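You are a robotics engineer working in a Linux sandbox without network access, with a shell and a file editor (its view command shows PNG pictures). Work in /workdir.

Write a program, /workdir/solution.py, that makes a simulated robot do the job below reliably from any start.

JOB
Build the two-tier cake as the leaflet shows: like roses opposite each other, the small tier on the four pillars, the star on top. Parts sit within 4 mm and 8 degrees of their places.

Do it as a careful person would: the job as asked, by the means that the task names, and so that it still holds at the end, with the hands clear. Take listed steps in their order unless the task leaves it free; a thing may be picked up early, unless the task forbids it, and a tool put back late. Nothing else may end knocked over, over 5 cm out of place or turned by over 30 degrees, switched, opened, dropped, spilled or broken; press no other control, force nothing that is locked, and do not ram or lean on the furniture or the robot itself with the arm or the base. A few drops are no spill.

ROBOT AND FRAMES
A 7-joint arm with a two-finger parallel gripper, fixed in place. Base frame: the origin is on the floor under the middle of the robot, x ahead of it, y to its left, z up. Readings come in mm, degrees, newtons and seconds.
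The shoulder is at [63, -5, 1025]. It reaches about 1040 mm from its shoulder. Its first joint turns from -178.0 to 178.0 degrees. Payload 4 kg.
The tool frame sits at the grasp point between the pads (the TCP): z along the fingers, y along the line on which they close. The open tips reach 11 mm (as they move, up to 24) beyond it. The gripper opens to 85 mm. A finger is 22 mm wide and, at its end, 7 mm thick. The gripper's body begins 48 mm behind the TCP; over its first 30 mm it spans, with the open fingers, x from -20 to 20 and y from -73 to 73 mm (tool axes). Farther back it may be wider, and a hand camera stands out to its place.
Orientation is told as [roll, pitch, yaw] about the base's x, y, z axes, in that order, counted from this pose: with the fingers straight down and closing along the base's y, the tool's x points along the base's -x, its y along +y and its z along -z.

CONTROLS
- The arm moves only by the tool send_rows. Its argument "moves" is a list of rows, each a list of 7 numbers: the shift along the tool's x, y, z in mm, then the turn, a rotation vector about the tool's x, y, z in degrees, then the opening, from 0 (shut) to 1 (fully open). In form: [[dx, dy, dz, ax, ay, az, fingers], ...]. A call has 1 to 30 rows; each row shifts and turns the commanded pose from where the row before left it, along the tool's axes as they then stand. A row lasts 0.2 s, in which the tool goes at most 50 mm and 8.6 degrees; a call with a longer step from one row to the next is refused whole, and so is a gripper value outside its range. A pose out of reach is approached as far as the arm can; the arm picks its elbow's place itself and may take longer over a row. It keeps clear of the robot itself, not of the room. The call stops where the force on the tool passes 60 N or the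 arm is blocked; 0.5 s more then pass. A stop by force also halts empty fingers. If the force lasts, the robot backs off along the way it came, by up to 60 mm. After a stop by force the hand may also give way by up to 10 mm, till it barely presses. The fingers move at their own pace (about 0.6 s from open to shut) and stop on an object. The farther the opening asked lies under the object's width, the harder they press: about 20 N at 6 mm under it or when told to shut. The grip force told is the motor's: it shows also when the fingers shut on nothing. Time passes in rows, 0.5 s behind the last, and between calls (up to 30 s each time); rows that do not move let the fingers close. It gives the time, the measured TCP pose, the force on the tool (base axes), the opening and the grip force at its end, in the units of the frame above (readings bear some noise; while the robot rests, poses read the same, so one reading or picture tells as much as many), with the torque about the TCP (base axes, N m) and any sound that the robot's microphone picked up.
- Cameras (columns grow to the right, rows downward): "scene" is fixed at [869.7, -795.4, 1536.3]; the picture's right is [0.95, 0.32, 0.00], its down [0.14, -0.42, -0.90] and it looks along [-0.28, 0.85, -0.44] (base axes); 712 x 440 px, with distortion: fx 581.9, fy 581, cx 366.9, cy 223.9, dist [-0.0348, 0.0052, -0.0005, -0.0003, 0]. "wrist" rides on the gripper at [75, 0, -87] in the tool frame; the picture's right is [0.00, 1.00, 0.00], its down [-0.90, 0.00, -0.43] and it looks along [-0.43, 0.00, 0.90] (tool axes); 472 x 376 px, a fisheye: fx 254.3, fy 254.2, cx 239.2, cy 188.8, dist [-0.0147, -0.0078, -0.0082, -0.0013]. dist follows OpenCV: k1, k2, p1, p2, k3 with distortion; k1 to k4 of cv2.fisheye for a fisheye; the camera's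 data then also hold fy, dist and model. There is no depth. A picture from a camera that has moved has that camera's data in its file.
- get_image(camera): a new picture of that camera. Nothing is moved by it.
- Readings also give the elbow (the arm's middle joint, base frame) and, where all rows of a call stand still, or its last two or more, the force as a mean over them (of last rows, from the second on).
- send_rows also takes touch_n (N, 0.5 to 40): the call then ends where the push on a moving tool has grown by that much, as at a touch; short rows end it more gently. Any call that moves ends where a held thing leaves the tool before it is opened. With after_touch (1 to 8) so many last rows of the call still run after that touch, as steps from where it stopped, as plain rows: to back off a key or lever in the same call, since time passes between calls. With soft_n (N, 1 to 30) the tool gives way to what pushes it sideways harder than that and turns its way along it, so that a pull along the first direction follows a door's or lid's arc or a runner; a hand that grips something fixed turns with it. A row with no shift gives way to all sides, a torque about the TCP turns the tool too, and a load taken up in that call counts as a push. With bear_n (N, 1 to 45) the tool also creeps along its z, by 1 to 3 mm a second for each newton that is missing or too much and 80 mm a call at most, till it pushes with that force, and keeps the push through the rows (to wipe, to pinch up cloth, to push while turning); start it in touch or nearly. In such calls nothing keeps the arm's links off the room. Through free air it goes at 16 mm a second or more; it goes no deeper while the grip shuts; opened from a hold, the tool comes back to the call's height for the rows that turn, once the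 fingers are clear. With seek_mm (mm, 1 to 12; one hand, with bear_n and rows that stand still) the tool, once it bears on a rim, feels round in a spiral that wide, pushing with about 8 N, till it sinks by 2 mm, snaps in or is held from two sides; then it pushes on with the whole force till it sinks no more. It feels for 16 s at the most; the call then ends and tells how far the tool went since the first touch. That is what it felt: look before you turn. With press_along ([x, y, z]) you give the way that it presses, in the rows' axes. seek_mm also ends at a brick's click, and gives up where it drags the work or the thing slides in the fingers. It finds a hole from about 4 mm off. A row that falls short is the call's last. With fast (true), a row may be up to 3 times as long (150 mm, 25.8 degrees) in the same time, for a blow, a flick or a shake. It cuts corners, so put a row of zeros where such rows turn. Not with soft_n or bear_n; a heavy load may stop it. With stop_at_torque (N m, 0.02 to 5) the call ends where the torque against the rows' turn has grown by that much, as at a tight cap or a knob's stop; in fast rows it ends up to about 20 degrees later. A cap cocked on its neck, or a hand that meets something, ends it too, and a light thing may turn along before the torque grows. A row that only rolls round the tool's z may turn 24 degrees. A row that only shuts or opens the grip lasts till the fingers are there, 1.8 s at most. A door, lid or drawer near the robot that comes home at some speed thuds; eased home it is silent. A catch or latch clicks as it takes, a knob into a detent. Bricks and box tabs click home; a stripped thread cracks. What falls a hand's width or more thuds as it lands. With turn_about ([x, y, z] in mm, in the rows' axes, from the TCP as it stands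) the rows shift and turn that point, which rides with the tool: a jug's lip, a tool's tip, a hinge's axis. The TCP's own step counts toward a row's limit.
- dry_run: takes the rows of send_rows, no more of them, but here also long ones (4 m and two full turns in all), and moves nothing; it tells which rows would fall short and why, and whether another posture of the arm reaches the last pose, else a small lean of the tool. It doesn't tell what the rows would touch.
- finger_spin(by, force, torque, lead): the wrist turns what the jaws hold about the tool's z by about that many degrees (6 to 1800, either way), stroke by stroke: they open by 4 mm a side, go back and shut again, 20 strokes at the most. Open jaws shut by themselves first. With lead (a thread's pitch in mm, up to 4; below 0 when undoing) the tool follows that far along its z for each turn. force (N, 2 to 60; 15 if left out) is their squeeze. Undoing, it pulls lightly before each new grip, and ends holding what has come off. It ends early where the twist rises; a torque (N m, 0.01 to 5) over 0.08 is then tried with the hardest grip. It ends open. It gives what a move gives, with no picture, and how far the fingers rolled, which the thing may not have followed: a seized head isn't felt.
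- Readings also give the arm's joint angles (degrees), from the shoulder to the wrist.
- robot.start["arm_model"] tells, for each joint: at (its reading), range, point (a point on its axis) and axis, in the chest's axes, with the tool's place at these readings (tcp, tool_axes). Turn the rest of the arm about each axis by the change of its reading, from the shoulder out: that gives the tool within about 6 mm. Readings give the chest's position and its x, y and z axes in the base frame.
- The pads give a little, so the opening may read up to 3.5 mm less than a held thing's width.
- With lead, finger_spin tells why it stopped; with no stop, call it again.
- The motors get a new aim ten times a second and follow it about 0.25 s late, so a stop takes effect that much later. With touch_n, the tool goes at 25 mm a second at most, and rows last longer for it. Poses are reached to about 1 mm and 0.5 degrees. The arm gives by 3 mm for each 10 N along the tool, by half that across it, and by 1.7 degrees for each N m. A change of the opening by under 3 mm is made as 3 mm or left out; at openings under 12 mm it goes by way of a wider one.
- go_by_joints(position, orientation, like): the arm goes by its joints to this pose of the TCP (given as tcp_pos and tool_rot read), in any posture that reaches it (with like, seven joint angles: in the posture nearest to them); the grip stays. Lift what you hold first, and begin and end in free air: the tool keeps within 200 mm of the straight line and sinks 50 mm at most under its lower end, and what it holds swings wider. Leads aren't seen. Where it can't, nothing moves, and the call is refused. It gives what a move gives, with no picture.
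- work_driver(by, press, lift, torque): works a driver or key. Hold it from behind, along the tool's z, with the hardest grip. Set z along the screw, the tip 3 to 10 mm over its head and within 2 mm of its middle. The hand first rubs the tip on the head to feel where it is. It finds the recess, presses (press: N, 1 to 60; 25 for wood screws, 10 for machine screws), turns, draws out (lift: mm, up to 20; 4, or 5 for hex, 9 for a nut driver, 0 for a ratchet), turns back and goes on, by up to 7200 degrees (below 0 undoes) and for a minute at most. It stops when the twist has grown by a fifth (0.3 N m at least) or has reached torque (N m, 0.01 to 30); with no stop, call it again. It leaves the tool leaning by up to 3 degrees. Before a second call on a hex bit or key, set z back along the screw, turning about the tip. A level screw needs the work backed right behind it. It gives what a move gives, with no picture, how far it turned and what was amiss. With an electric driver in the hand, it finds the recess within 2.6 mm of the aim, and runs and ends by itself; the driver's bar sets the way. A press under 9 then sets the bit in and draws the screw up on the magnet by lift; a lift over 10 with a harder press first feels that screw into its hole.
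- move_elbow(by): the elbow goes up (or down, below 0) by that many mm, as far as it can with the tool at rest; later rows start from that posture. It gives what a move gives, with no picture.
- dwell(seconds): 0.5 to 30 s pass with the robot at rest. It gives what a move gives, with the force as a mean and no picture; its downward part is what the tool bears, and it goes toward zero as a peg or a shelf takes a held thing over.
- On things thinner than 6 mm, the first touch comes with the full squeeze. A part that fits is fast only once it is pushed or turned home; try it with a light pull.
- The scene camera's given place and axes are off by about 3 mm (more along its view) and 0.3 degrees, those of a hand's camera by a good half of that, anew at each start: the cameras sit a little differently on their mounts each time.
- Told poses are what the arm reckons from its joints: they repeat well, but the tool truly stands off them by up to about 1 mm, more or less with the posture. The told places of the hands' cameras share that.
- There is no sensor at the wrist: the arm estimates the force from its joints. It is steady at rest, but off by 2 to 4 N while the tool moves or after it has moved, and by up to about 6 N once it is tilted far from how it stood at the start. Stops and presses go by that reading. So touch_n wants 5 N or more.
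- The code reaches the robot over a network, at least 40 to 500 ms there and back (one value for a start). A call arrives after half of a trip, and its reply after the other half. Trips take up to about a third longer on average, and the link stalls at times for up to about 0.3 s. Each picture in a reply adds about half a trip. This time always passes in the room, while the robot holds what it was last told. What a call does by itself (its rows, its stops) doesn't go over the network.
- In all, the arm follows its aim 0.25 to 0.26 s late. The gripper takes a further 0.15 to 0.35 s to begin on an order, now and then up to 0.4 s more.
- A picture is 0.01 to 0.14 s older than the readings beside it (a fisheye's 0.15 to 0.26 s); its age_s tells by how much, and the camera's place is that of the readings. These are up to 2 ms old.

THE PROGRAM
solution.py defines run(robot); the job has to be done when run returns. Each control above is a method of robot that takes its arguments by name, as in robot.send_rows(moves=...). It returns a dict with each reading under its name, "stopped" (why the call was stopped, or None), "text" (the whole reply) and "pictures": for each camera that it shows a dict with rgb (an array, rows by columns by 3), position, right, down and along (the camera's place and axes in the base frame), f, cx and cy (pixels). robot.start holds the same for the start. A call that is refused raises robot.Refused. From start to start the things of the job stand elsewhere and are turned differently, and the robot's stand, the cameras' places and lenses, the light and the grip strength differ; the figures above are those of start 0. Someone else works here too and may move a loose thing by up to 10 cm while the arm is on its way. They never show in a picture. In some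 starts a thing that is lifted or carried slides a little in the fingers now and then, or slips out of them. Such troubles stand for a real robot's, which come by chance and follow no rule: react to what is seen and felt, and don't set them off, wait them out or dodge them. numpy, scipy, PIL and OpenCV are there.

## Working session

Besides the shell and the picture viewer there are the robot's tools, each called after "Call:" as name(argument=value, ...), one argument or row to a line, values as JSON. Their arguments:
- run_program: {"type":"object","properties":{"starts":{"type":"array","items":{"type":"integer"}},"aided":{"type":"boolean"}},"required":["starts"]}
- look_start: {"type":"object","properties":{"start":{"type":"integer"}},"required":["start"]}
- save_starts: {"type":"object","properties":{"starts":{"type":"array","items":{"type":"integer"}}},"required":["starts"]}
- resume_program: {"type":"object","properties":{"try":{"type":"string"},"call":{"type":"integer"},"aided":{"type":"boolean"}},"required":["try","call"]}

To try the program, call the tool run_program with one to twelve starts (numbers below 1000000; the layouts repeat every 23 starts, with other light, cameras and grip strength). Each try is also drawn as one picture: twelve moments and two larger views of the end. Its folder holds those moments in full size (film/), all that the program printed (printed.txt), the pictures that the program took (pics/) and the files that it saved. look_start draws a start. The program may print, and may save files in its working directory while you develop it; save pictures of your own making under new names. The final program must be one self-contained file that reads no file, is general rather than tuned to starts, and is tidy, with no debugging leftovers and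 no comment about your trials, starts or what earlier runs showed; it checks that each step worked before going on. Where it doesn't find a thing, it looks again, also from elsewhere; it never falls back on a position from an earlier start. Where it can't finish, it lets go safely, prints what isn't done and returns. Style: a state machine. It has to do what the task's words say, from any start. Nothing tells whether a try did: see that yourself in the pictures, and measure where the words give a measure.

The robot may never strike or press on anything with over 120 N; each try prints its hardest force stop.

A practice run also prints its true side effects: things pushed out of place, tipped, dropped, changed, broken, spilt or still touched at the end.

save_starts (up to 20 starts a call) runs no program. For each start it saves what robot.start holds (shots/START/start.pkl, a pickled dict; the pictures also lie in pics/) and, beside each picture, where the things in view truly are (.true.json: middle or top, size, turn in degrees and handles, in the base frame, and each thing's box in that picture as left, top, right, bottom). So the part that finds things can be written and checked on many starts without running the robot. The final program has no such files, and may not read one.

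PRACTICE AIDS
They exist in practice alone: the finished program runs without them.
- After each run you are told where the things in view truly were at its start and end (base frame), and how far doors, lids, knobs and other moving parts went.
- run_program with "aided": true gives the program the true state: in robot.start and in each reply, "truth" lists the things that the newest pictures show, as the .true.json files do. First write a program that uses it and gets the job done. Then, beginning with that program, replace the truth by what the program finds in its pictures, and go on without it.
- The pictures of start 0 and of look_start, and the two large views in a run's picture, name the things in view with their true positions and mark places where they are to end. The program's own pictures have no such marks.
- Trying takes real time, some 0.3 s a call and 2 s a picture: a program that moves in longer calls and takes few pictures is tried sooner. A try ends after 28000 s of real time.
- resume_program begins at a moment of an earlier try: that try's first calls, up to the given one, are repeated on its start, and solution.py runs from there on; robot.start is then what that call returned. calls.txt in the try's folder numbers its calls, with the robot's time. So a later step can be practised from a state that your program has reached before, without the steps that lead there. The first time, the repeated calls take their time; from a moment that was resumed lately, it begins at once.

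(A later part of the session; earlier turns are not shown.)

```bash
cd /workdir && cat src/g_plan.py
```

```text
# --------------------------------------------------------------------------------------
# The parts and the room
# --------------------------------------------------------------------------------------
class Kind:
    """A sort of part, made of round pieces (start, end, radius) along its axis."""

    def __init__(self, name, pieces):
        self.name, self.pieces, self.tip = name, pieces, pieces[-1][1]
        self.spheres = np.pad(np.concatenate([
            ring(radius, 12 if radius < 30 else 36) + along * Z for start, end, radius in pieces
            for along in np.linspace(start, end, 2 + int((end - start) / 15))]), ((0, 0), (0, 1)))

    def solids(self, pose):
        if self is STAR:
            return [Box(pose, (-STAR_RADIUS, STAR_RADIUS), (-6, 6), (-STAR_RADIUS - 3, STAR_TIP))]
        return [Cylinder(pose.p, pose.axis, radius, start, end)
                for start, end, radius in self.pieces]


ROSE = Kind("rose", [(ROSE_TOP, ROSE_BASE, ROSE_RADIUS), (ROSE_BASE, ROSE_TIP, 2.5)])
PILLAR = Kind("pillar", [(PILLAR_TOP, PILLAR_CAP, 4.0), (PILLAR_CAP, PILLAR_BASE, PILLAR_RADIUS),
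                         (PILLAR_BASE, PILLAR_TIP, 5.5)])
STAR = Kind("star", [(-STAR_RADIUS, STAR_RADIUS, STAR_RADIUS), (STAR_RADIUS, STAR_TIP, 2.5)])
TIER = Kind("small tier", [(0.0, PLATE_THICKNESS, PLATE_RADIUS),
                           (PLATE_THICKNESS, TIER_HEIGHT, TIER_RADIUS + 3)])

# A part in the hand: its pose in the tool frame and its width between the pads.
Load = namedtuple("Load", "kind hold width cost")


def loads(kind, width, slants, depths, offsets=(0,), along=0.0, skew=0.0):
    """Ways to hold a part by the point that far along its axis, skew to the pads by that angle.

    Slants (from the fingers to the axis) and depths (beyond the TCP) come with their costs."""
    return [Load(kind, Pose(np.array([offset, 0.0, depth]), turn(Z, skew) @ turn(Y, slant))
                 .times(Pose(-along * Z, np.eye(3))), width,
                 slants[slant] + depths[depth] + abs(offset) / 10)
            for slant, depth, offset in itertools.product(slants, depths, offsets)]


# For inserting, a part is held so that the wrist camera sees its tip. Any hold will do for
# laying it down somewhere better: by the head's sides, by the stem, or by the head's ends.
ANY_SLANT = {side * slant: abs(slant - 90) / 60 for side in (-1, 1) for slant in range(30, 166, 15)}
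STEEP_SLANT = {side * slant: abs(slant - 90) / 30 for side in (-1, 1) for slant in (72, 90, 108)}
TO_INSERT = {
    ROSE: loads(ROSE, 26.0, {20: 0.0, 28: 0.1, 12: 0.3, 36: 0.7}, {15: 0.0, 19: 0.5}, (0, -3)),
    PILLAR: loads(PILLAR, 22.0, {0: 0.0, 12: 0.5}, {0: 0.0, 8: 0.5}),
    STAR: loads(STAR, STAR_THICKNESS, {20: 0.0, 28: 0.4}, {16: 0.0}),
}
TO_LAY = {
    ROSE: loads(ROSE, 26.0, ANY_SLANT, {17: 0.0, 20: 0.2, 23: 1.0})
    + loads(ROSE, 5.0, ANY_SLANT, {19: 2.0, 22: 2.3}, along=26.0)
    + [load for skew, depth in ((25, 19), (45, 19), (90, 28)) for side in (-1, 1)
       for load in loads(ROSE, 27.0, STEEP_SLANT, {depth: 1.5 + skew / 45}, (0, -5, 5),
                         skew=side * skew)],
}


# The small tier bears no squeeze, so its plate is only wedged: it lies on the lower fingertip
# and levers against the upper pad. The fingers close while they lie parallel to the plate,
# which meanwhile tips about the stand's far edge. Stages: opening, plate's tilt, hand's pitch.
WEDGE_REACH, WEDGE_GAP, RELEASE_GAP = 53.0, 6.5, 24.0
WEDGE_STAGES = [(66.0, -2.0, 0.0), (50.0, 3.0, 0.0), (36.0, 4.0, 2.0), (24.0, 5.5, 4.0),
                (13.0, 6.5, 7.0), (WEDGE_GAP, 10.0, 4.0), (WEDGE_GAP, 12.5, 0.0),
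                (WEDGE_GAP, 15.0, 0.0)]
TIER_LIFT, TIER_HOVER = 22.0, 20.0

# Joint angles by way of which the folded arm passes the mast and reaches out behind it.
ROUND_THE_MAST = [[60, -20, 0, 95, 0, 100, 90], [60, -50, 0, 95, 0, 110, 90],
                  [165, -50, 0, 95, 0, 110, 90], [168, -15, 0, 95, 0, 95, 90],
                  [168, 25, 20, 100, 40, 70, 20], [165, 45, 45, 110, 60, 75, -50]]


class Wedge(namedtuple("Wedge", "angle offset side")):
    """A hold on the plate from that angle in the tier's frame, that far off the tier's middle."""

    @property
    def overhang(self):
        """How far the fingertip's nearest point passes the tier's middle."""
        return self.offset - np.clip(self.offset, -FINGER_WIDTH / 2, FINGER_WIDTH / 2)

    def way(self, tier):
        """From the point that bears the plate to the tier's middle."""
        return -tier.R @ heading(self.angle - np.degrees(np.arcsin(self.overhang / WEDGE_REACH)))

    def tipped(self, tier, tilt):
        """The level tier, raised on the hand's side about the far edge of its stand."""
        way = self.way(tier)
        return tier.turned(np.cross(Z, way), tilt, tier.p + STAND_RADIUS * way)

    def tool(self, tier, opening, tilt, pitch=0.0):
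        """The tool pose whose lower fingertip bears the tipped plate."""
        tipped, pitched = self.tipped(tier, tilt), turn(np.cross(Z, self.way(tier)), pitch)
        forward, up = -pitched @ tier.R @ heading(np.float64(self.angle)), pitched @ Z
        left = np.cross(up, forward)
        return Pose(tipped.p - WEDGE_REACH * self.way(tipped) + (self.offset - self.overhang) * left
                    - finger_tip(opening) * forward + opening / 2 * up, axes(forward, self.side * left))

    def load(self):
        """The tier as it is likely to hang in this hold."""
        tier, droop = Pose(np.zeros(3), np.eye(3)), np.interp(abs(self.offset), [12, 45], [14, 7.5])
        tool = self.tool(tier, WEDGE_GAP + 2, droop)
        return Load(TIER, tool.inverse().times(self.tipped(tier, droop)), WEDGE_GAP + 2, 0.0)


# A way to carry the small tier to its seat, its pose on the pillars. The arm takes its posture at
# the gate (joint angles); the ways lead from there to the plate, on with it, and back from it.
Carry = namedtuple("Carry", "kinematics wedge seat gate way_in way_over way_out")


def perched(seat, axis):
    """The tier tilted to that axis, resting on the pillar whose peg is in its lowest hole."""
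    holes, rotation = flat(PILLAR_HOLES) + PLATE_THICKNESS / 2 * Z, tilting(Z, axis) @ seat.R
    low = holes[(holes @ rotation[2]).argmin()]
    return Pose(seat.apply(low) - rotation @ low + PILLAR_RADIUS * length(axis[:2]) * Z, rotation)


def perching_tool(seat, hold, tool):
    """The tool pose, turned from the given one only about z, that perches the held tier."""
    tier = tool.times(hold)
    yaw = seat.yaw - bearing(tilting(tier.axis, Z) @ tier.R[:, 0])
    return perched(seat, turn(Z, yaw) @ tier.axis).times(hold.inverse())


def around(part, hold, rolls):
    """The tool poses that hold the part in that way, rolled about the part's axis."""
    return [Pose(part.p, part.R @ roll).times(hold.inverse()) for roll in turn(Z, rolls)]


def upright(kind, tip, across=X):
    """The pose of a part that stands with its tip there."""
    return Pose(tip + kind.tip * Z, axes(-Z, across))


def fixtures(bench):
    """The furniture and the fixed things that stand by the rack."""
    left, right, front, back = RACK_OUTLINE
    far = 2000.0
    return {
        "counter": [Box(bench, (COUNTER_END, far), (COUNTER_FRONT, far), (-far, 0))],
        "rack": [Box(bench, (left, right), (front, back), (0, RACK_HEIGHT))],
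        "side table": [Box(bench, (-far, COUNTER_END + 15), (-270, far), (-far, -20))],
        "shelf": [Box(bench, (COUNTER_END - 100, far), (425, far), (0, 315))],
        "fountain kit": [Box(bench, (158, 212), (-80, 77), (0, 10)),
                         Cylinder(bench.apply([184, -48, 0]), Z, 14, 0, 152),
                         Cylinder(bench.apply([184, 42, 0]), Z, 27, 0, 156),
                         Cylinder(bench.apply([332, 12, 0]), Z, 95, 0, 45),
                         Box(bench, (440, far), (COUNTER_FRONT, far), (0, 200)),
                         Box(bench, (280, far), (205, far), (0, 290))],
    }


def cake_solids(cake):
    return [Cylinder(cake.p, Z, CAKE_RADIUS + 2, -CAKE_HEIGHT, 1),
            Cylinder(cake.p, Z, BOARD_RADIUS, -CAKE_HEIGHT, 14 - CAKE_HEIGHT)]


def leaflet_solids(face):
    half = LEAFLET_WIDTH / 2 + 6
    return [Box(face, (-half, half), (0, LEAFLET_LENGTH + 6), (-120, 4))]


# --------------------------------------------------------------------------------------
# Planning
# --------------------------------------------------------------------------------------
FIRM = ("counter", "rack")      # things that a light touch does no harm


def wanted_gaps(places, ends):
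    """How clear of things a way should stay, given the gaps at its two ends."""
    return np.minimum(18, np.minimum(ends[0] - 2 + 0.2 * length(places - places[0]),
                                     ends[1] - 2 + 0.2 * length(places - places[-1])))


class Planner:
    """Chooses poses and ways that are in reach and clear of things: {name: solids}."""

    def __init__(self, arm):
        self.arm, self.kinematics, self.things = arm, arm.kinematics, {}

    def gaps(self, poses, opening, load=None, ignored=()):
        """For each tool pose, how far the hand and its load stay from everything."""
        spheres = hand_spheres(opening)
        if load is not None:
            held = load.kind.spheres.copy()
            held[:, :3] = load.hold.apply(held[:, :3])
            spheres = np.vstack([spheres, held])
        solids = [solid for name, solids in self.things.items() if name not in ignored
                  for solid in solids]
        return clearance(solids, *stacked(poses), spheres)

    def costs(self, options, opening, least, ample, load=None, ignored=()):
        """The cost of each option, a list of tool poses: inf if too tight or out of reach."""
        count = len(options[0])
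        poses = [pose for option in options for pose in option]
        result = self.kinematics.strain(poses).reshape(-1, count).max(1)
        tightness = np.zeros(len(options))
        loose = [name for name in self.things if name not in FIRM]
        for (left_out, enough), stage in itertools.product(
                ((loose, least + 3), ([*FIRM, *ignored], ample)), range(count)):
            alive = np.flatnonzero(np.isfinite(result))
            if len(alive):
                gaps = self.gaps([options[i][stage] for i in alive], opening, load, left_out)
                tightness[alive] = np.maximum(tightness[alive], (enough - gaps) / (enough - least))
                result[tightness > 1] = np.inf
        return result + 3 * tightness ** 2

    def detours(self, poses):
        """The cost of the wrist's turn from where it is to each pose."""
        joints = self.kinematics.solve(*stacked([self.arm.aim] + poses))[0]
        return np.abs(joints[1:] - joints[0])[:, 4:].max(1) / 180

    def viewpoint(self, eye, target, load=None):
        """A tool pose from which the camera, at or above eye, shows the target well."""
        rows = {-0.25: 0.0, -0.05: 0.1, -0.45: 0.3}
        choices = list(itertools.product(rows, np.arange(0.0, 360.0, 20.0)))
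        for rise in (0, 30, 60, 110):
            poses = [Pose(eye + rise * Z, axes(target - eye - rise * Z, heading(roll))
                          @ axes([0, row, 1], X).T).times(self.arm.camera.inverse())
                     for row, roll in choices]
            costs = self.costs([[pose] for pose in poses], self.arm.opening, 20, 35, load)
            costs += self.detours(poses) + [rows[row] for row, _ in choices]
            if costs.min() < 4:
                return poses[costs.argmin()]
        return None

    def ways(self, start, goal):
        """Curves from start to goal, the most direct first."""
        joints = self.kinematics.solve(*stacked([start, goal]))[0]
        distance = length(goal.p - start.p)
        inward = -self.kinematics.outward((start.p + goal.p) / 2)
        for rise, pull, (early, late) in itertools.product(
                (0, 50, 110, 180, 270), (0, 110, -110), ((0, 1), (0.25, 0.75), (0.5, 1), (0, 0.5))):
            count = int(8 + (distance + 2 * rise) / 12 + np.abs(joints[1] - joints[0]).max() / 4)
            t = np.linspace(0, 1, count)[:, None]
            top = max(start.p[2], goal.p[2]) + rise
            handles = [p + (top - p[2]) * Z * (rise > 0) + pull * inward for p in (start.p, goal.p)]
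            places = ((1 - t) ** 3 * start.p + 3 * t * (1 - t) ** 2 * handles[0]
                      + 3 * t ** 2 * (1 - t) * handles[1] + t ** 3 * goal.p)
            share = np.clip((t - early) / (late - early), 0, 1)
            share = share ** 2 * (3 - 2 * share)
            if start.gap(goal)[1] < 25:
                whole = Rotation.from_matrix(start.R.T @ goal.R).as_rotvec()
                rotations = start.R @ Rotation.from_rotvec(share * whole).as_matrix()
            else:
                rotations = self.kinematics.tools(joints[0] + share * (joints[1] - joints[0]))[1]
            rotations[-1] = goal.R
            yield [Pose(p, R) for p, R in zip(places, rotations)]

    def route(self, start, goal, load):
        """A clear way from start (left out) to goal, or None."""
        ends = self.gaps([start, goal], self.arm.opening, load)
        for path in self.ways(start, goal):
            places, rotations = stacked(path)
            joints, strain = self.kinematics.solve(places, rotations)
            entered = np.isfinite(strain).argmax()
            if (not np.isfinite(strain[entered:]).all()
                    or np.abs(np.diff(joints[entered:], axis=0)).max(initial=0) > 70):
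                continue
            if (self.gaps(path, self.arm.opening, load) > wanted_gaps(places, ends)).all():
                return path[1:]
        return None

    def home(self, towards=None):
        """An easy pose high over the counter's front."""
        outward = self.kinematics.outward(self.arm.aim.p if towards is None else towards)
        return Pose(self.kinematics.shoulder + 430 * outward + 190 * Z,
                    axes(-Z * cos(15) + outward * sin(15), outward))

    def travel(self, goal, load=None):
        """Moves through free air to the goal, if need be by way of another posture."""
        arm = self.arm
        path = self.route(arm.aim, goal, load)
        if path is None or not arm.reaches(path):
            self.reset_posture(load)
            path = self.route(arm.aim, goal, load)
            if path is None or not arm.reaches(path):
                raise Trouble("no clear way to the next pose")
        if not arm.glide(path):
            raise Trouble(f"the arm did not arrive ({arm.stopped})")

    def reset_posture(self, load):
        arm, home = self.arm, self.home()
        path = self.route(arm.aim, home, load)
        if path is None or not arm.reaches(path):
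            path = self.route(arm.aim, Pose(home.p, arm.aim.R), load)
        if path is None or not (arm.glide(path) or arm.pose.p[2] > home.p[2] - 40):
            raise Trouble("no clear way up")
        arm.jump(home, self.kinematics.solve(*stacked([home]))[0][0])

    def pick_options(self, name, parts, load, rolls, least=2.0):
        """The tool poses that take the part, at any of its poses, in that way; and their costs."""
        grasps = [grasp for part in parts for grasp in around(part, load.hold, rolls)]
        options = [[grasp, grasp.shifted(-18 * grasp.axis), grasp.shifted(-APPROACH * grasp.axis),
                    grasp.shifted(20 * Z), grasp.shifted(45 * Z)] for grasp in grasps]
        return grasps, load.cost + self.costs(options, load.width + SPARE_OPENING, least,
                                              least + 10, ignored=[name])

    def insert_options(self, load, hole, depth, across=None):
        """The tool poses that hold the load with its tip in the hole's mouth, and their costs."""
        rolls = np.arange(0.0, 360.0, 10.0) if across is None else np.array([0.0, 180.0])
        tools = around(upright(load.kind, hole, X if across is None else across), load.hold, rolls)
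        options = [[tool.shifted(-depth * Z), tool.shifted(-depth * Z - 30 * tool.axis),
                    tool.shifted(HOVER * Z), tool.shifted(60 * Z)] for tool in tools]
        return tools, self.costs(options, load.width + SPARE_OPENING, 4, 14)

    def resting_places(self, name, kind, bench):
        """Poses in which the part could lie free, with the cost of taking it up to insert it."""
        height = kind.pieces[1 if kind is PILLAR else 0][2] + 1.5
        spots = [(x, -52, RACK_HEIGHT + height) for x in range(-100, 101, 25)]
        spots += [(x, y, height) for x in range(-110, 111, 55) for y in (90, 130, 170)]
        parts = [Pose(bench.apply(spot), axes(heading(bench.yaw + angle), Z))
                 for spot in spots for angle in np.arange(0.0, 360.0, 22.5)]
        others = [solid for key, solids in self.things.items() for solid in solids
                  if key not in (name, *FIRM)]
        free = np.minimum(clearance(others, *stacked(parts), kind.spheres), 12 + 9 * clearance(
            self.things["rack"], *stacked(parts), kind.spheres))
        parts = [part for part, gap in zip(parts, free) if gap > 14]
        again = np.min([self.pick_options(name, parts, load, np.array([0.0, 180.0]))[1]
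                        .reshape(-1, 2).min(1) for load in TO_INSERT[kind]], axis=0)
        costs = np.minimum(again, 6.0) + (np.maximum(45 - free[free > 14], 0) / 20) ** 2
        order = np.argsort(costs)
        chosen = np.r_[order[:12], order[12::8]]
        return [parts[i] for i in chosen], costs[chosen]

    def lay_options(self, name, load, places):
        """The tool poses that lay the load at one of these resting places, and their costs."""
        tools, costs = self.pick_options(name, places[0], load._replace(cost=0.0),
                                         np.array([0.0, 180.0]))
        return tools, costs + np.repeat(places[1], 2)

    def plan_pick(self, name, part, choices, onward, rolls):
        """The cheapest (cost, tool pose, load), counting the cost onward(load); or None."""
        best = (np.inf, None, None)
        for load in sorted(choices, key=lambda load: load.cost):
            if load.cost >= best[0]:
                break
            grasps, costs = self.pick_options(name, [part], load, rolls)
            costs += self.detours(grasps) / 3
            if costs.min() < best[0]:
                best = min(best, (costs.min() + onward(load), grasps[costs.argmin()], load),
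                           key=lambda plan: plan[0])
        return best if np.isfinite(best[0]) else None

    def level_route(self, kinematics, start, goal, opening, load=None):
        """The roomiest way that is found for a hand that turns only about z on it, or None."""
        ends = self.gaps([start, goal], opening, load)
        whole = Rotation.from_matrix(start.R.T @ goal.R).as_rotvec()

        def curve(bends, count):
            t = (1 - cos(np.linspace(0, 180, count)))[:, None] / 2
            offsets = np.hstack([4 * t * (1 - t) ** 3, 6 * (t - t * t) ** 2, 4 * t ** 3 * (1 - t)]) @ bends
            places = start.p + t * (goal.p - start.p) + offsets[:, :3]
            rotations = turn(Z, offsets[:, 3]) @ start.R @ Rotation.from_rotvec(t * whole).as_matrix()
            path, margins = list(map(Pose, places, rotations)), kinematics.margins(places, rotations)
            spare = self.gaps(path, opening, load) - wanted_gaps(places, ends)
            cost = (np.mean(np.logaddexp(0, 4 - margins) ** 2) + np.mean(np.logaddexp(0, 2 - spare) ** 2)
                    + length(np.diff(places, axis=0)).sum() / 150 + np.abs(bends[:, 3]).sum() / 100)
            return cost, path[1:] if margins.min() > 0 and spare.min() > 0 else None

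        random, spread = np.random.default_rng(0), np.array([60.0, 60.0, 60.0, 12.0])
        best = [(np.inf, np.array([[0, 0, 70.0, 0]] * 3))]
        for round_ in range(14):
            middle = np.mean([bends for _, bends in best], axis=0)
            trials = [middle] + list(middle + spread * 0.85 ** round_ * random.normal(size=(24, 3, 4)))
            best = sorted(best + [(curve(bends, 24)[0], bends) for bends in trials],
                          key=lambda entry: entry[0])[:4]
            path = curve(best[0][1], 80)[1] if round_ > 3 else None
            if path is not None:
                return path
        return None

    def tolls(self, kinematics, poses, opening):
        """What the tightness of each level pose near the plate costs: inf if it can't be taken."""
        margins = kinematics.margins(*stacked(poses))
        tolls = np.where(margins > 0.5, 7 * np.exp(-np.maximum(margins, 0) / 3), np.inf)
        for ignored, weight in ((["small tier"], 0.0), (["small tier", "counter", "stand"], 4.0)):
            alive = np.flatnonzero(np.isfinite(tolls))
            if len(alive):
                gaps = self.gaps([poses[i] for i in alive], opening, ignored=ignored)
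                tolls[alive] += np.where(gaps > 1.5, weight * np.exp(-np.maximum(gaps, 0) / 3), np.inf)
        return tolls

    def beside_plate(self, kinematics, tool, opening, tier, way):
        """The pose from which the fingers slide level, about along way, to the tool pose."""
        column, best = Cylinder(tier.p, Z, PLATE_RADIUS, -15, 40), (np.inf, None)
        for angle in (0, -25, 25, -50, 50, -70, 70):
            path = [tool.shifted(-far * turn(Z, angle) @ way) for far in np.arange(5.0, 80.0, 5.0)]
            out = clearance([column], *stacked(path), hand_spheres(opening)) > 5
            path = path[:out.argmax() + 1]
            toll = self.tolls(kinematics, path + [path[-1].shifted(30 * Z)], opening).max()
            if out.any() and toll + abs(angle) / 100 < best[0]:
                best = toll + abs(angle) / 100, path[-1]
        return best[1]

    def gate(self, kinematics, tool):
        """The joint angles for a pose high above the tool's, where there is room to spare."""
        poses = [Pose(np.array([tool.p[0] + x, tool.p[1] + y, COUNTER_HEIGHT + z]), tool.R)
                 for x, y, z in itertools.product((0, -70, 70, 140), (0, -70, 70), (310, 370))]
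        joints, costs = kinematics.solve(*stacked(poses))
        costs += length(stacked(poses)[0] - tool.p) / 200 + 9 * (self.gaps(poses, FULL_OPENING) < 50)
        return joints[costs.argmin()]

    def carry(self, kinematics, wedge, tier, seat):
        """The carry with that wedge, or None if one of its ways is not found."""
        wide, load = WEDGE_STAGES[0][0], wedge.load()
        entry, end = wedge.tool(tier, *WEDGE_STAGES[0]), wedge.tool(seat, RELEASE_GAP, -1.2)
        before = self.beside_plate(kinematics, entry, wide, tier, wedge.way(tier))
        after = self.beside_plate(kinematics, end, RELEASE_GAP, seat, end.axis)
        held = [wedge.tool(tier, *stage) for stage in WEDGE_STAGES[4:]]
        lifted = held[-1].shifted(TIER_LIFT * Z)
        hover = perching_tool(seat, load.hold, lifted).shifted(TIER_HOVER * Z)
        if before is None or after is None or np.isinf(self.tolls(kinematics, held + [lifted, hover], 13.0).max()):
            return None
        gate, ways, other = self.gate(kinematics, before), [], Planner(self.arm)
        top = Pose(*kinematics.tools(gate))
        for standing, start, goal, opening in ((None, lifted, hover, load.width), (tier, top, before, wide),
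                                               (seat, after, top, RELEASE_GAP)):
            other.things = {**self.things, "small tier": TIER.solids(standing) if standing else []}
            ways.append(other.level_route(kinematics, start, goal, opening, None if standing else load))
            if ways[-1] is None:
                return None
        return Carry(kinematics, wedge, seat, gate, ways[1], ways[0], [after] + ways[2])

    def carries(self, postures, tier, seat):
        """Yields ways to carry the small tier to its seat, the best first and no two much alike."""
        wedges = [Wedge(angle, offset * sign, side) for angle in np.arange(0.0, 360.0, 3.0)
                  for offset in (3, 11, 19, 27, 36, 45, 53) for sign in (-1, 1) for side in (-1, 1)]
        entries = [wedge.tool(tier, *WEDGE_STAGES[0]) for wedge in wedges]
        seats = [nearest_quarter(seat, tier.yaw + angle) for angle in (0, -90, 90)]
        drafts = []
        for kinematics, goal in itertools.product(postures, seats):
            tolls = self.tolls(kinematics, entries, WEDGE_STAGES[0][0])
            usable = [wedge for wedge, toll in zip(wedges, tolls) if np.isfinite(toll)]
            if usable:
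                ends = [wedge.tool(goal, RELEASE_GAP, -1.2) for wedge in usable]
                costs = (tolls[np.isfinite(tolls)] + self.tolls(kinematics, ends, RELEASE_GAP)
                         + 0.5 * kinematics.behind + abs(wrap(goal.yaw - tier.yaw)) / 120)
                drafts += [(cost + (wedge.offset / 30) ** 2, kinematics, wedge, goal)
                           for cost, wedge in zip(costs, usable) if np.isfinite(cost)]
        tried = []
        for _, kinematics, wedge, goal in sorted(drafts, key=lambda draft: draft[0]):
            mark = np.array([wedge.angle / 5, wedge.offset / 12, wedge.side, kinematics.behind * 2, goal.yaw])
            if all(np.abs(mark - other).max() > 1 for other in tried):
                tried.append(mark)
                carry = self.carry(kinematics, wedge, tier, goal)
                if carry is not None:
                    yield carry
```

```bash
cd /workdir && cat src/e_see.py
```

```text
# --------------------------------------------------------------------------------------
# Finding the cakes, the rack and the leaflet
# --------------------------------------------------------------------------------------
def top_view(view, frame, reach, pitch, image=None):
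    """The picture laid onto the frame's x-y plane: (points, values, visible)."""
    steps = np.arange(-reach, reach + pitch / 2, pitch)
    points = frame.p + steps[None, :, None] * frame.R[:, 0] + steps[:, None, None] * frame.R[:, 1]
    return points, view.sample(view.rgb if image is None else image, points), view.sees(points)


def dark_spot(view, point, diameter, slack=3.0):
    """The middle of the round, level hole of that size near the point, or None."""
    pitch = diameter / 24
    points, rgb, visible = top_view(view, Pose(point, np.eye(3)), diameter + slack, pitch)
    grey = rgb.mean(-1)
    near = length(points - point) < diameter / 2 + slack
    if not visible[near].all():
        return None
    dark, light = np.percentile(grey[near], 4), np.percentile(grey[visible], 70)
    if dark > 0.8 * light:
        return None
    labels, count = ndimage.label(grey < (dark + light) / 2)
    for label in range(1, count + 1):
        inside = points[labels == label]
        size = 2 * pitch * np.sqrt(len(inside) / np.pi)
        middle = inside.mean(0)
        if (0.65 < size / diameter < 1.35 and length(middle - point) < slack
                and length(inside - middle).max() < 0.65 * size + 0.4):
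            return middle
    return None


def dark_dots(view, height):
    """Where small dark dots on a lighter ground would lie, were they at that height."""
    grey = cv2.GaussianBlur(view.rgb.mean(-1), (0, 0), 0.6)
    ground = cv2.morphologyEx(grey, cv2.MORPH_CLOSE, np.ones((25, 25), np.uint8))
    mask = ((grey < 0.68 * ground) & (ground > 70)).astype(np.uint8)
    _, _, stats, middles = cv2.connectedComponentsWithStats(mask)
    area, box = stats[1:, 4], stats[1:, 2] * stats[1:, 3]
    middles = middles[1:][(area >= 4) & (area < 600) & (area > 0.45 * box)]
    middles = middles[view.ray(middles)[:, 2] < -0.15]
    points = view.on_plane(middles, height * Z)
    return points[view.sees(points)] if len(points) else points


def fit_level(model, seen):
    """The level pose that lays the model's points onto the seen ones, and the worst miss."""
    a, b = model - model.mean(0), seen - seen.mean(0)
    rotation = turn(Z, np.degrees(np.arctan2(np.cross(a, b)[:, 2].sum(), dot(a, b).sum())))
    pose = Pose(seen.mean(0) - rotation @ model.mean(0), rotation)
    return pose, length(pose.apply(model) - seen).max()


def match_pattern(pattern, dots, least, slack=4.0):
    """Level poses under which at least that many of the pattern's points fall on dots."""
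    found = []
    spacing = length(dots[:, None] - dots[None])
    for pair in itertools.combinations(range(len(pattern)), 2):
        model = pattern[list(pair)]
        for ends in np.argwhere(np.abs(spacing - length(model[1] - model[0])) < slack):
            pose = fit_level(model, dots[ends])[0]
            gaps = length(pose.apply(pattern)[:, None] - dots[None])
            hit = gaps.min(1) < slack
            if hit.sum() >= least:
                pose, miss = fit_level(pattern[hit], dots[gaps.argmin(1)[hit]])
                found.append((-hit.sum(), miss, pose))
    return [pose for _, _, pose in sorted(found, key=lambda entry: entry[:2])]


def nearest_quarter(pose, yaw):
    """The fourfold symmetric pose, turned by quarters to lie nearest to that yaw."""
    return Pose(pose.p, turn(Z, yaw + wrap(pose.yaw - yaw, 90.0)))


CAKE_HOLES = flat(ROSE_HOLES + PILLAR_HOLES)
CAKE_HOLE_SIZES = [ROSE_HOLE] * 4 + [PILLAR_HOLE] * 4


def cake_holes(view, cake, slack=3.0):
    """The open holes of the large tier that show: {index: place}."""
    spots = {index: dark_spot(view, point, CAKE_HOLE_SIZES[index], slack)
             for index, point in enumerate(cake.apply(CAKE_HOLES))}
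    return {index: spot for index, spot in spots.items() if spot is not None}


def find_cake(view, height, yaw=0.0):
    """The pose of the large tier's top, from at least four open holes."""
    best, most = None, 3
    for guess in match_pattern(CAKE_HOLES, dark_dots(view, height), 4, 5.0)[:12]:
        guess = nearest_quarter(guess, yaw)
        holes = cake_holes(view, guess, 5.0)
        if len(holes) > most and is_icing(view, guess.apply(ring(45.0))):
            pose, miss = fit_level(CAKE_HOLES[list(holes)], np.array(list(holes.values())))
            if miss < 4:
                best, most = pose, len(holes)
    return best


def is_icing(view, points):
    """Whether the points look plain and pale."""
    seen = view.sees(points)
    if seen.sum() < 6:
        return False
    rgb = view.sample(view.rgb, points[seen])
    pale = (rgb.min(-1) > 0.55 * rgb.max(-1)) & (rgb.mean(-1) > 0.6 * np.median(rgb.mean(-1)))
    return pale.mean() > 0.75 and np.median(rgb.mean(-1)) > np.median(view.rgb.mean(-1))


def calibrate(views, cake):
    """Fits the camera's seat (in place) and the large tier's pose to its holes in all views."""
    mount, sightings = views[0].mount, []
    for view in views:
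        holes = cake_holes(view, cake, 7.0)
        if len(holes) >= 5:
            sightings.append((view, list(holes), view.project(np.array(list(holes.values())))))
    if len(sightings) < 3:
        raise Trouble("the large tier's holes do not show in enough pictures")

    def misses(values):
        mount[:] = values[:6]
        pose, slips = level_pose(*values[6:10]), values[10:].reshape(-1, 3)
        parts = [(view.project(pose.apply(CAKE_HOLES[index]) + slip) - pixels).ravel() / 0.2
                 for (view, index, pixels), slip in zip(sightings, slips)]
        return np.concatenate(parts + [values[:3] / 1.8, values[3:6] / 0.2, slips.ravel() / 0.3])

    fit = least_squares(misses, np.r_[mount, cake.p, cake.yaw, np.zeros(3 * len(sightings))],
                        loss="soft_l1", f_scale=2.0)
    mount[:] = fit.x[:6]
    return level_pose(*fit.x[6:10]), np.sqrt(np.mean(fit.fun ** 2))


def blueness(view):
    rgb = view.rgb + 4
    return (rgb[..., 2] - rgb[..., 0]) / (rgb[..., 2] + rgb[..., 0])


def find_rack(views, counter, cake):
    """The bench frame, from the rack's row of rose sockets on its blue top."""
    left, right, front, back = RACK_OUTLINE
    top = flat(list(itertools.product(np.linspace(left + 7, right - 7, 18),
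                                      np.linspace(front + 7, -20, 6))))
    sockets, blues, guesses = flat(RACK_ROSE_SOCKETS), [blueness(view) for view in views], []
    for view, blue in zip(views, blues):
        dots = dark_dots(view, counter + RACK_HEIGHT)
        if len(dots) > 1:
            on_blue = view.sample(blue, dots + 8 * X) > 0.03
            guesses += [guess for guess in match_pattern(sockets, dots[on_blue], 2, 3.0)
                        if guess.local(cake.p)[0] < 0]

    def score(guess):
        points = guess.apply(top)
        seen = np.array([view.sees(points) & (angle_between(view.eye - points, Z) < 45)
                         for view in views])
        blue = seen * np.array([view.sample(image, points) for view, image in zip(views, blues)])
        is_blue = blue > max(0.6 * np.median(blue.max(0)), 0.07)
        return np.mean(is_blue.sum(0) >= np.maximum(seen.sum(0) / 2, 1))

    best = max(guesses, key=score, default=None)
    return None if best is None or score(best) < 0.87 else best.shifted(-RACK_HEIGHT * Z)


def refine_rack(views, bench):
    """The bench frame fitted to the rose sockets in several views, or None."""
    sockets, model, seen = flat(RACK_ROSE_SOCKETS) + RACK_HEIGHT * Z, [], []
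    for view, socket in itertools.product(views, sockets):
        point = bench.apply(socket)
        if angle_between(view.eye - point, Z) < 35:
            spot = dark_spot(view, point, ROSE_HOLE, 6.0)
            if spot is not None:
                model.append(socket)
                seen.append(spot)
    if len(np.unique(model, axis=0)) < 2:
        return None
    return fit_level(np.array(model), np.array(seen))[0]


def beads(view, guess, radius):
    """How well a ring of pink beads shows around the guess: their redness over the icing's."""
    rgb = view.rgb + 4
    red = (rgb[..., 0] - rgb[..., 1]) / (rgb[..., 0] + rgb[..., 1])
    on, inside = guess + ring(radius, 60), guess + ring(radius - 10, 60)
    seen = view.sees(on) & view.sees(inside)
    if seen.sum() < 20:
        return 0.0
    return float(np.median((view.sample(red, on) - view.sample(red, inside))[seen]))


def find_tier_top(view, height, allowed):
    """The star's hole in the small tier's top, at that height and an allowed place, or None."""
    dots = [point for point in dark_dots(view, height) if allowed(point)
            and is_icing(view, point + ring(25.0)) and beads(view, point, TIER_RADIUS - 4) > 0.012]
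    spots = [dark_spot(view, point, STAR_HOLE) for point in dots]
    spots = [spot for spot in spots if spot is not None]
    return max(spots, key=lambda spot: beads(view, spot, TIER_RADIUS - 4), default=None)


def find_tier(views, base, yaw, allowed):
    """The pose of the small tier's underside, which is at the height base, or None."""
    tops = [(view, find_tier_top(view, base + TIER_HEIGHT, allowed)) for view in views]
    tops = [(view, top) for view, top in tops if top is not None]
    if not tops:
        return None
    middle = np.median([top for _, top in tops], axis=0) - TIER_HEIGHT * Z
    plate, radius, turns = middle + PLATE_THICKNESS * Z, length(PILLAR_HOLES[0]), []
    for view, top in tops:
        centre = np.r_[top[:2], plate[2]]
        for point in dark_dots(view, plate[2]):
            spot = dark_spot(view, point, PLATE_HOLE) if abs(length(point - centre) - radius) < 4 \
                else None
            if spot is not None:
                turns.append(wrap(bearing(spot - centre) - 45 - yaw, 90.0))
    if len(turns) < 2:
        return None
    turns = turns[0] + wrap(np.array(turns) - turns[0], 90.0)
    return level_pose(*middle, yaw + np.mean(turns[np.abs(turns - np.median(turns)) < 3]))


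def leaflet_frame(bench, middle, foot, yaw):
    """The leaflet's face: origin in the middle of its foot, x to the right, y up the sheet."""
    return bench.times(Pose(np.array([middle, foot, 0.0]),
                            turn(Z, yaw) @ turn(X, 90 - LEAFLET_LEAN)))


def find_leaflet(views, bench, cake):
    """The leaflet's face behind the large tier: the plane on which the views agree."""
    greys = [cv2.GaussianBlur(view.rgb.mean(-1), (0, 0), 1.2) for view in views]
    details = [np.clip((grey - cv2.GaussianBlur(grey, (0, 0), 6)) / 15, -1, 1) for grey in greys]
    sheet = flat(list(itertools.product(np.arange(-150, 151, 6), np.arange(10, 200, 6))))
    middle, behind = bench.local(cake.p)[:2] + [0, BOARD_RADIUS]

    def showing(view, points):
        over_cake = view.on_plane(view.project(points), cake.p)
        return view.sees(points) & ((length(over_cake - cake.p) > CAKE_RADIUS + 5)
                                    | (points[..., 2] > cake.p[2]))

    def agreement(place):
        points = leaflet_frame(bench, middle, *place).apply(sheet)
        seen = np.array([showing(view, points) for view in views])
        values = seen * np.array([view.sample(d, points) for view, d in zip(views, details)])
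        power = (values ** 2).sum(0)
        return (values.sum(0) ** 2 - power).sum() / (((seen.sum(0) - 1) * power).sum() + 100)

    best = max(itertools.product(behind + np.arange(-10, 180, 8), range(-16, 17, 4)), key=agreement)
    best = max((np.add(best, step) for step in itertools.product(range(-6, 7, 2), range(-3, 4))),
               key=agreement)
    if agreement(best) < 0.25:
        return None

    def edges(shift):
        face, contrast = leaflet_frame(bench, middle, *best), 0.0
        for side, view in itertools.product((-1, 1), views):
            inside, outside = (face.apply(flat([(shift + side * (LEAFLET_WIDTH / 2 + across), up)
                                                for up in range(10, 200, 8)])) for across in (-5, 5))
            step = (view.sample(view.rgb, inside) - view.sample(view.rgb, outside))[:, 0]
            contrast += np.clip(step, -20, 40)[showing(view, inside) & showing(view, outside)].sum()
        return contrast

    face = leaflet_frame(bench, middle, *best)
    return face.shifted(max(range(-140, 141, 4), key=edges) * face.R[:, 0])
```

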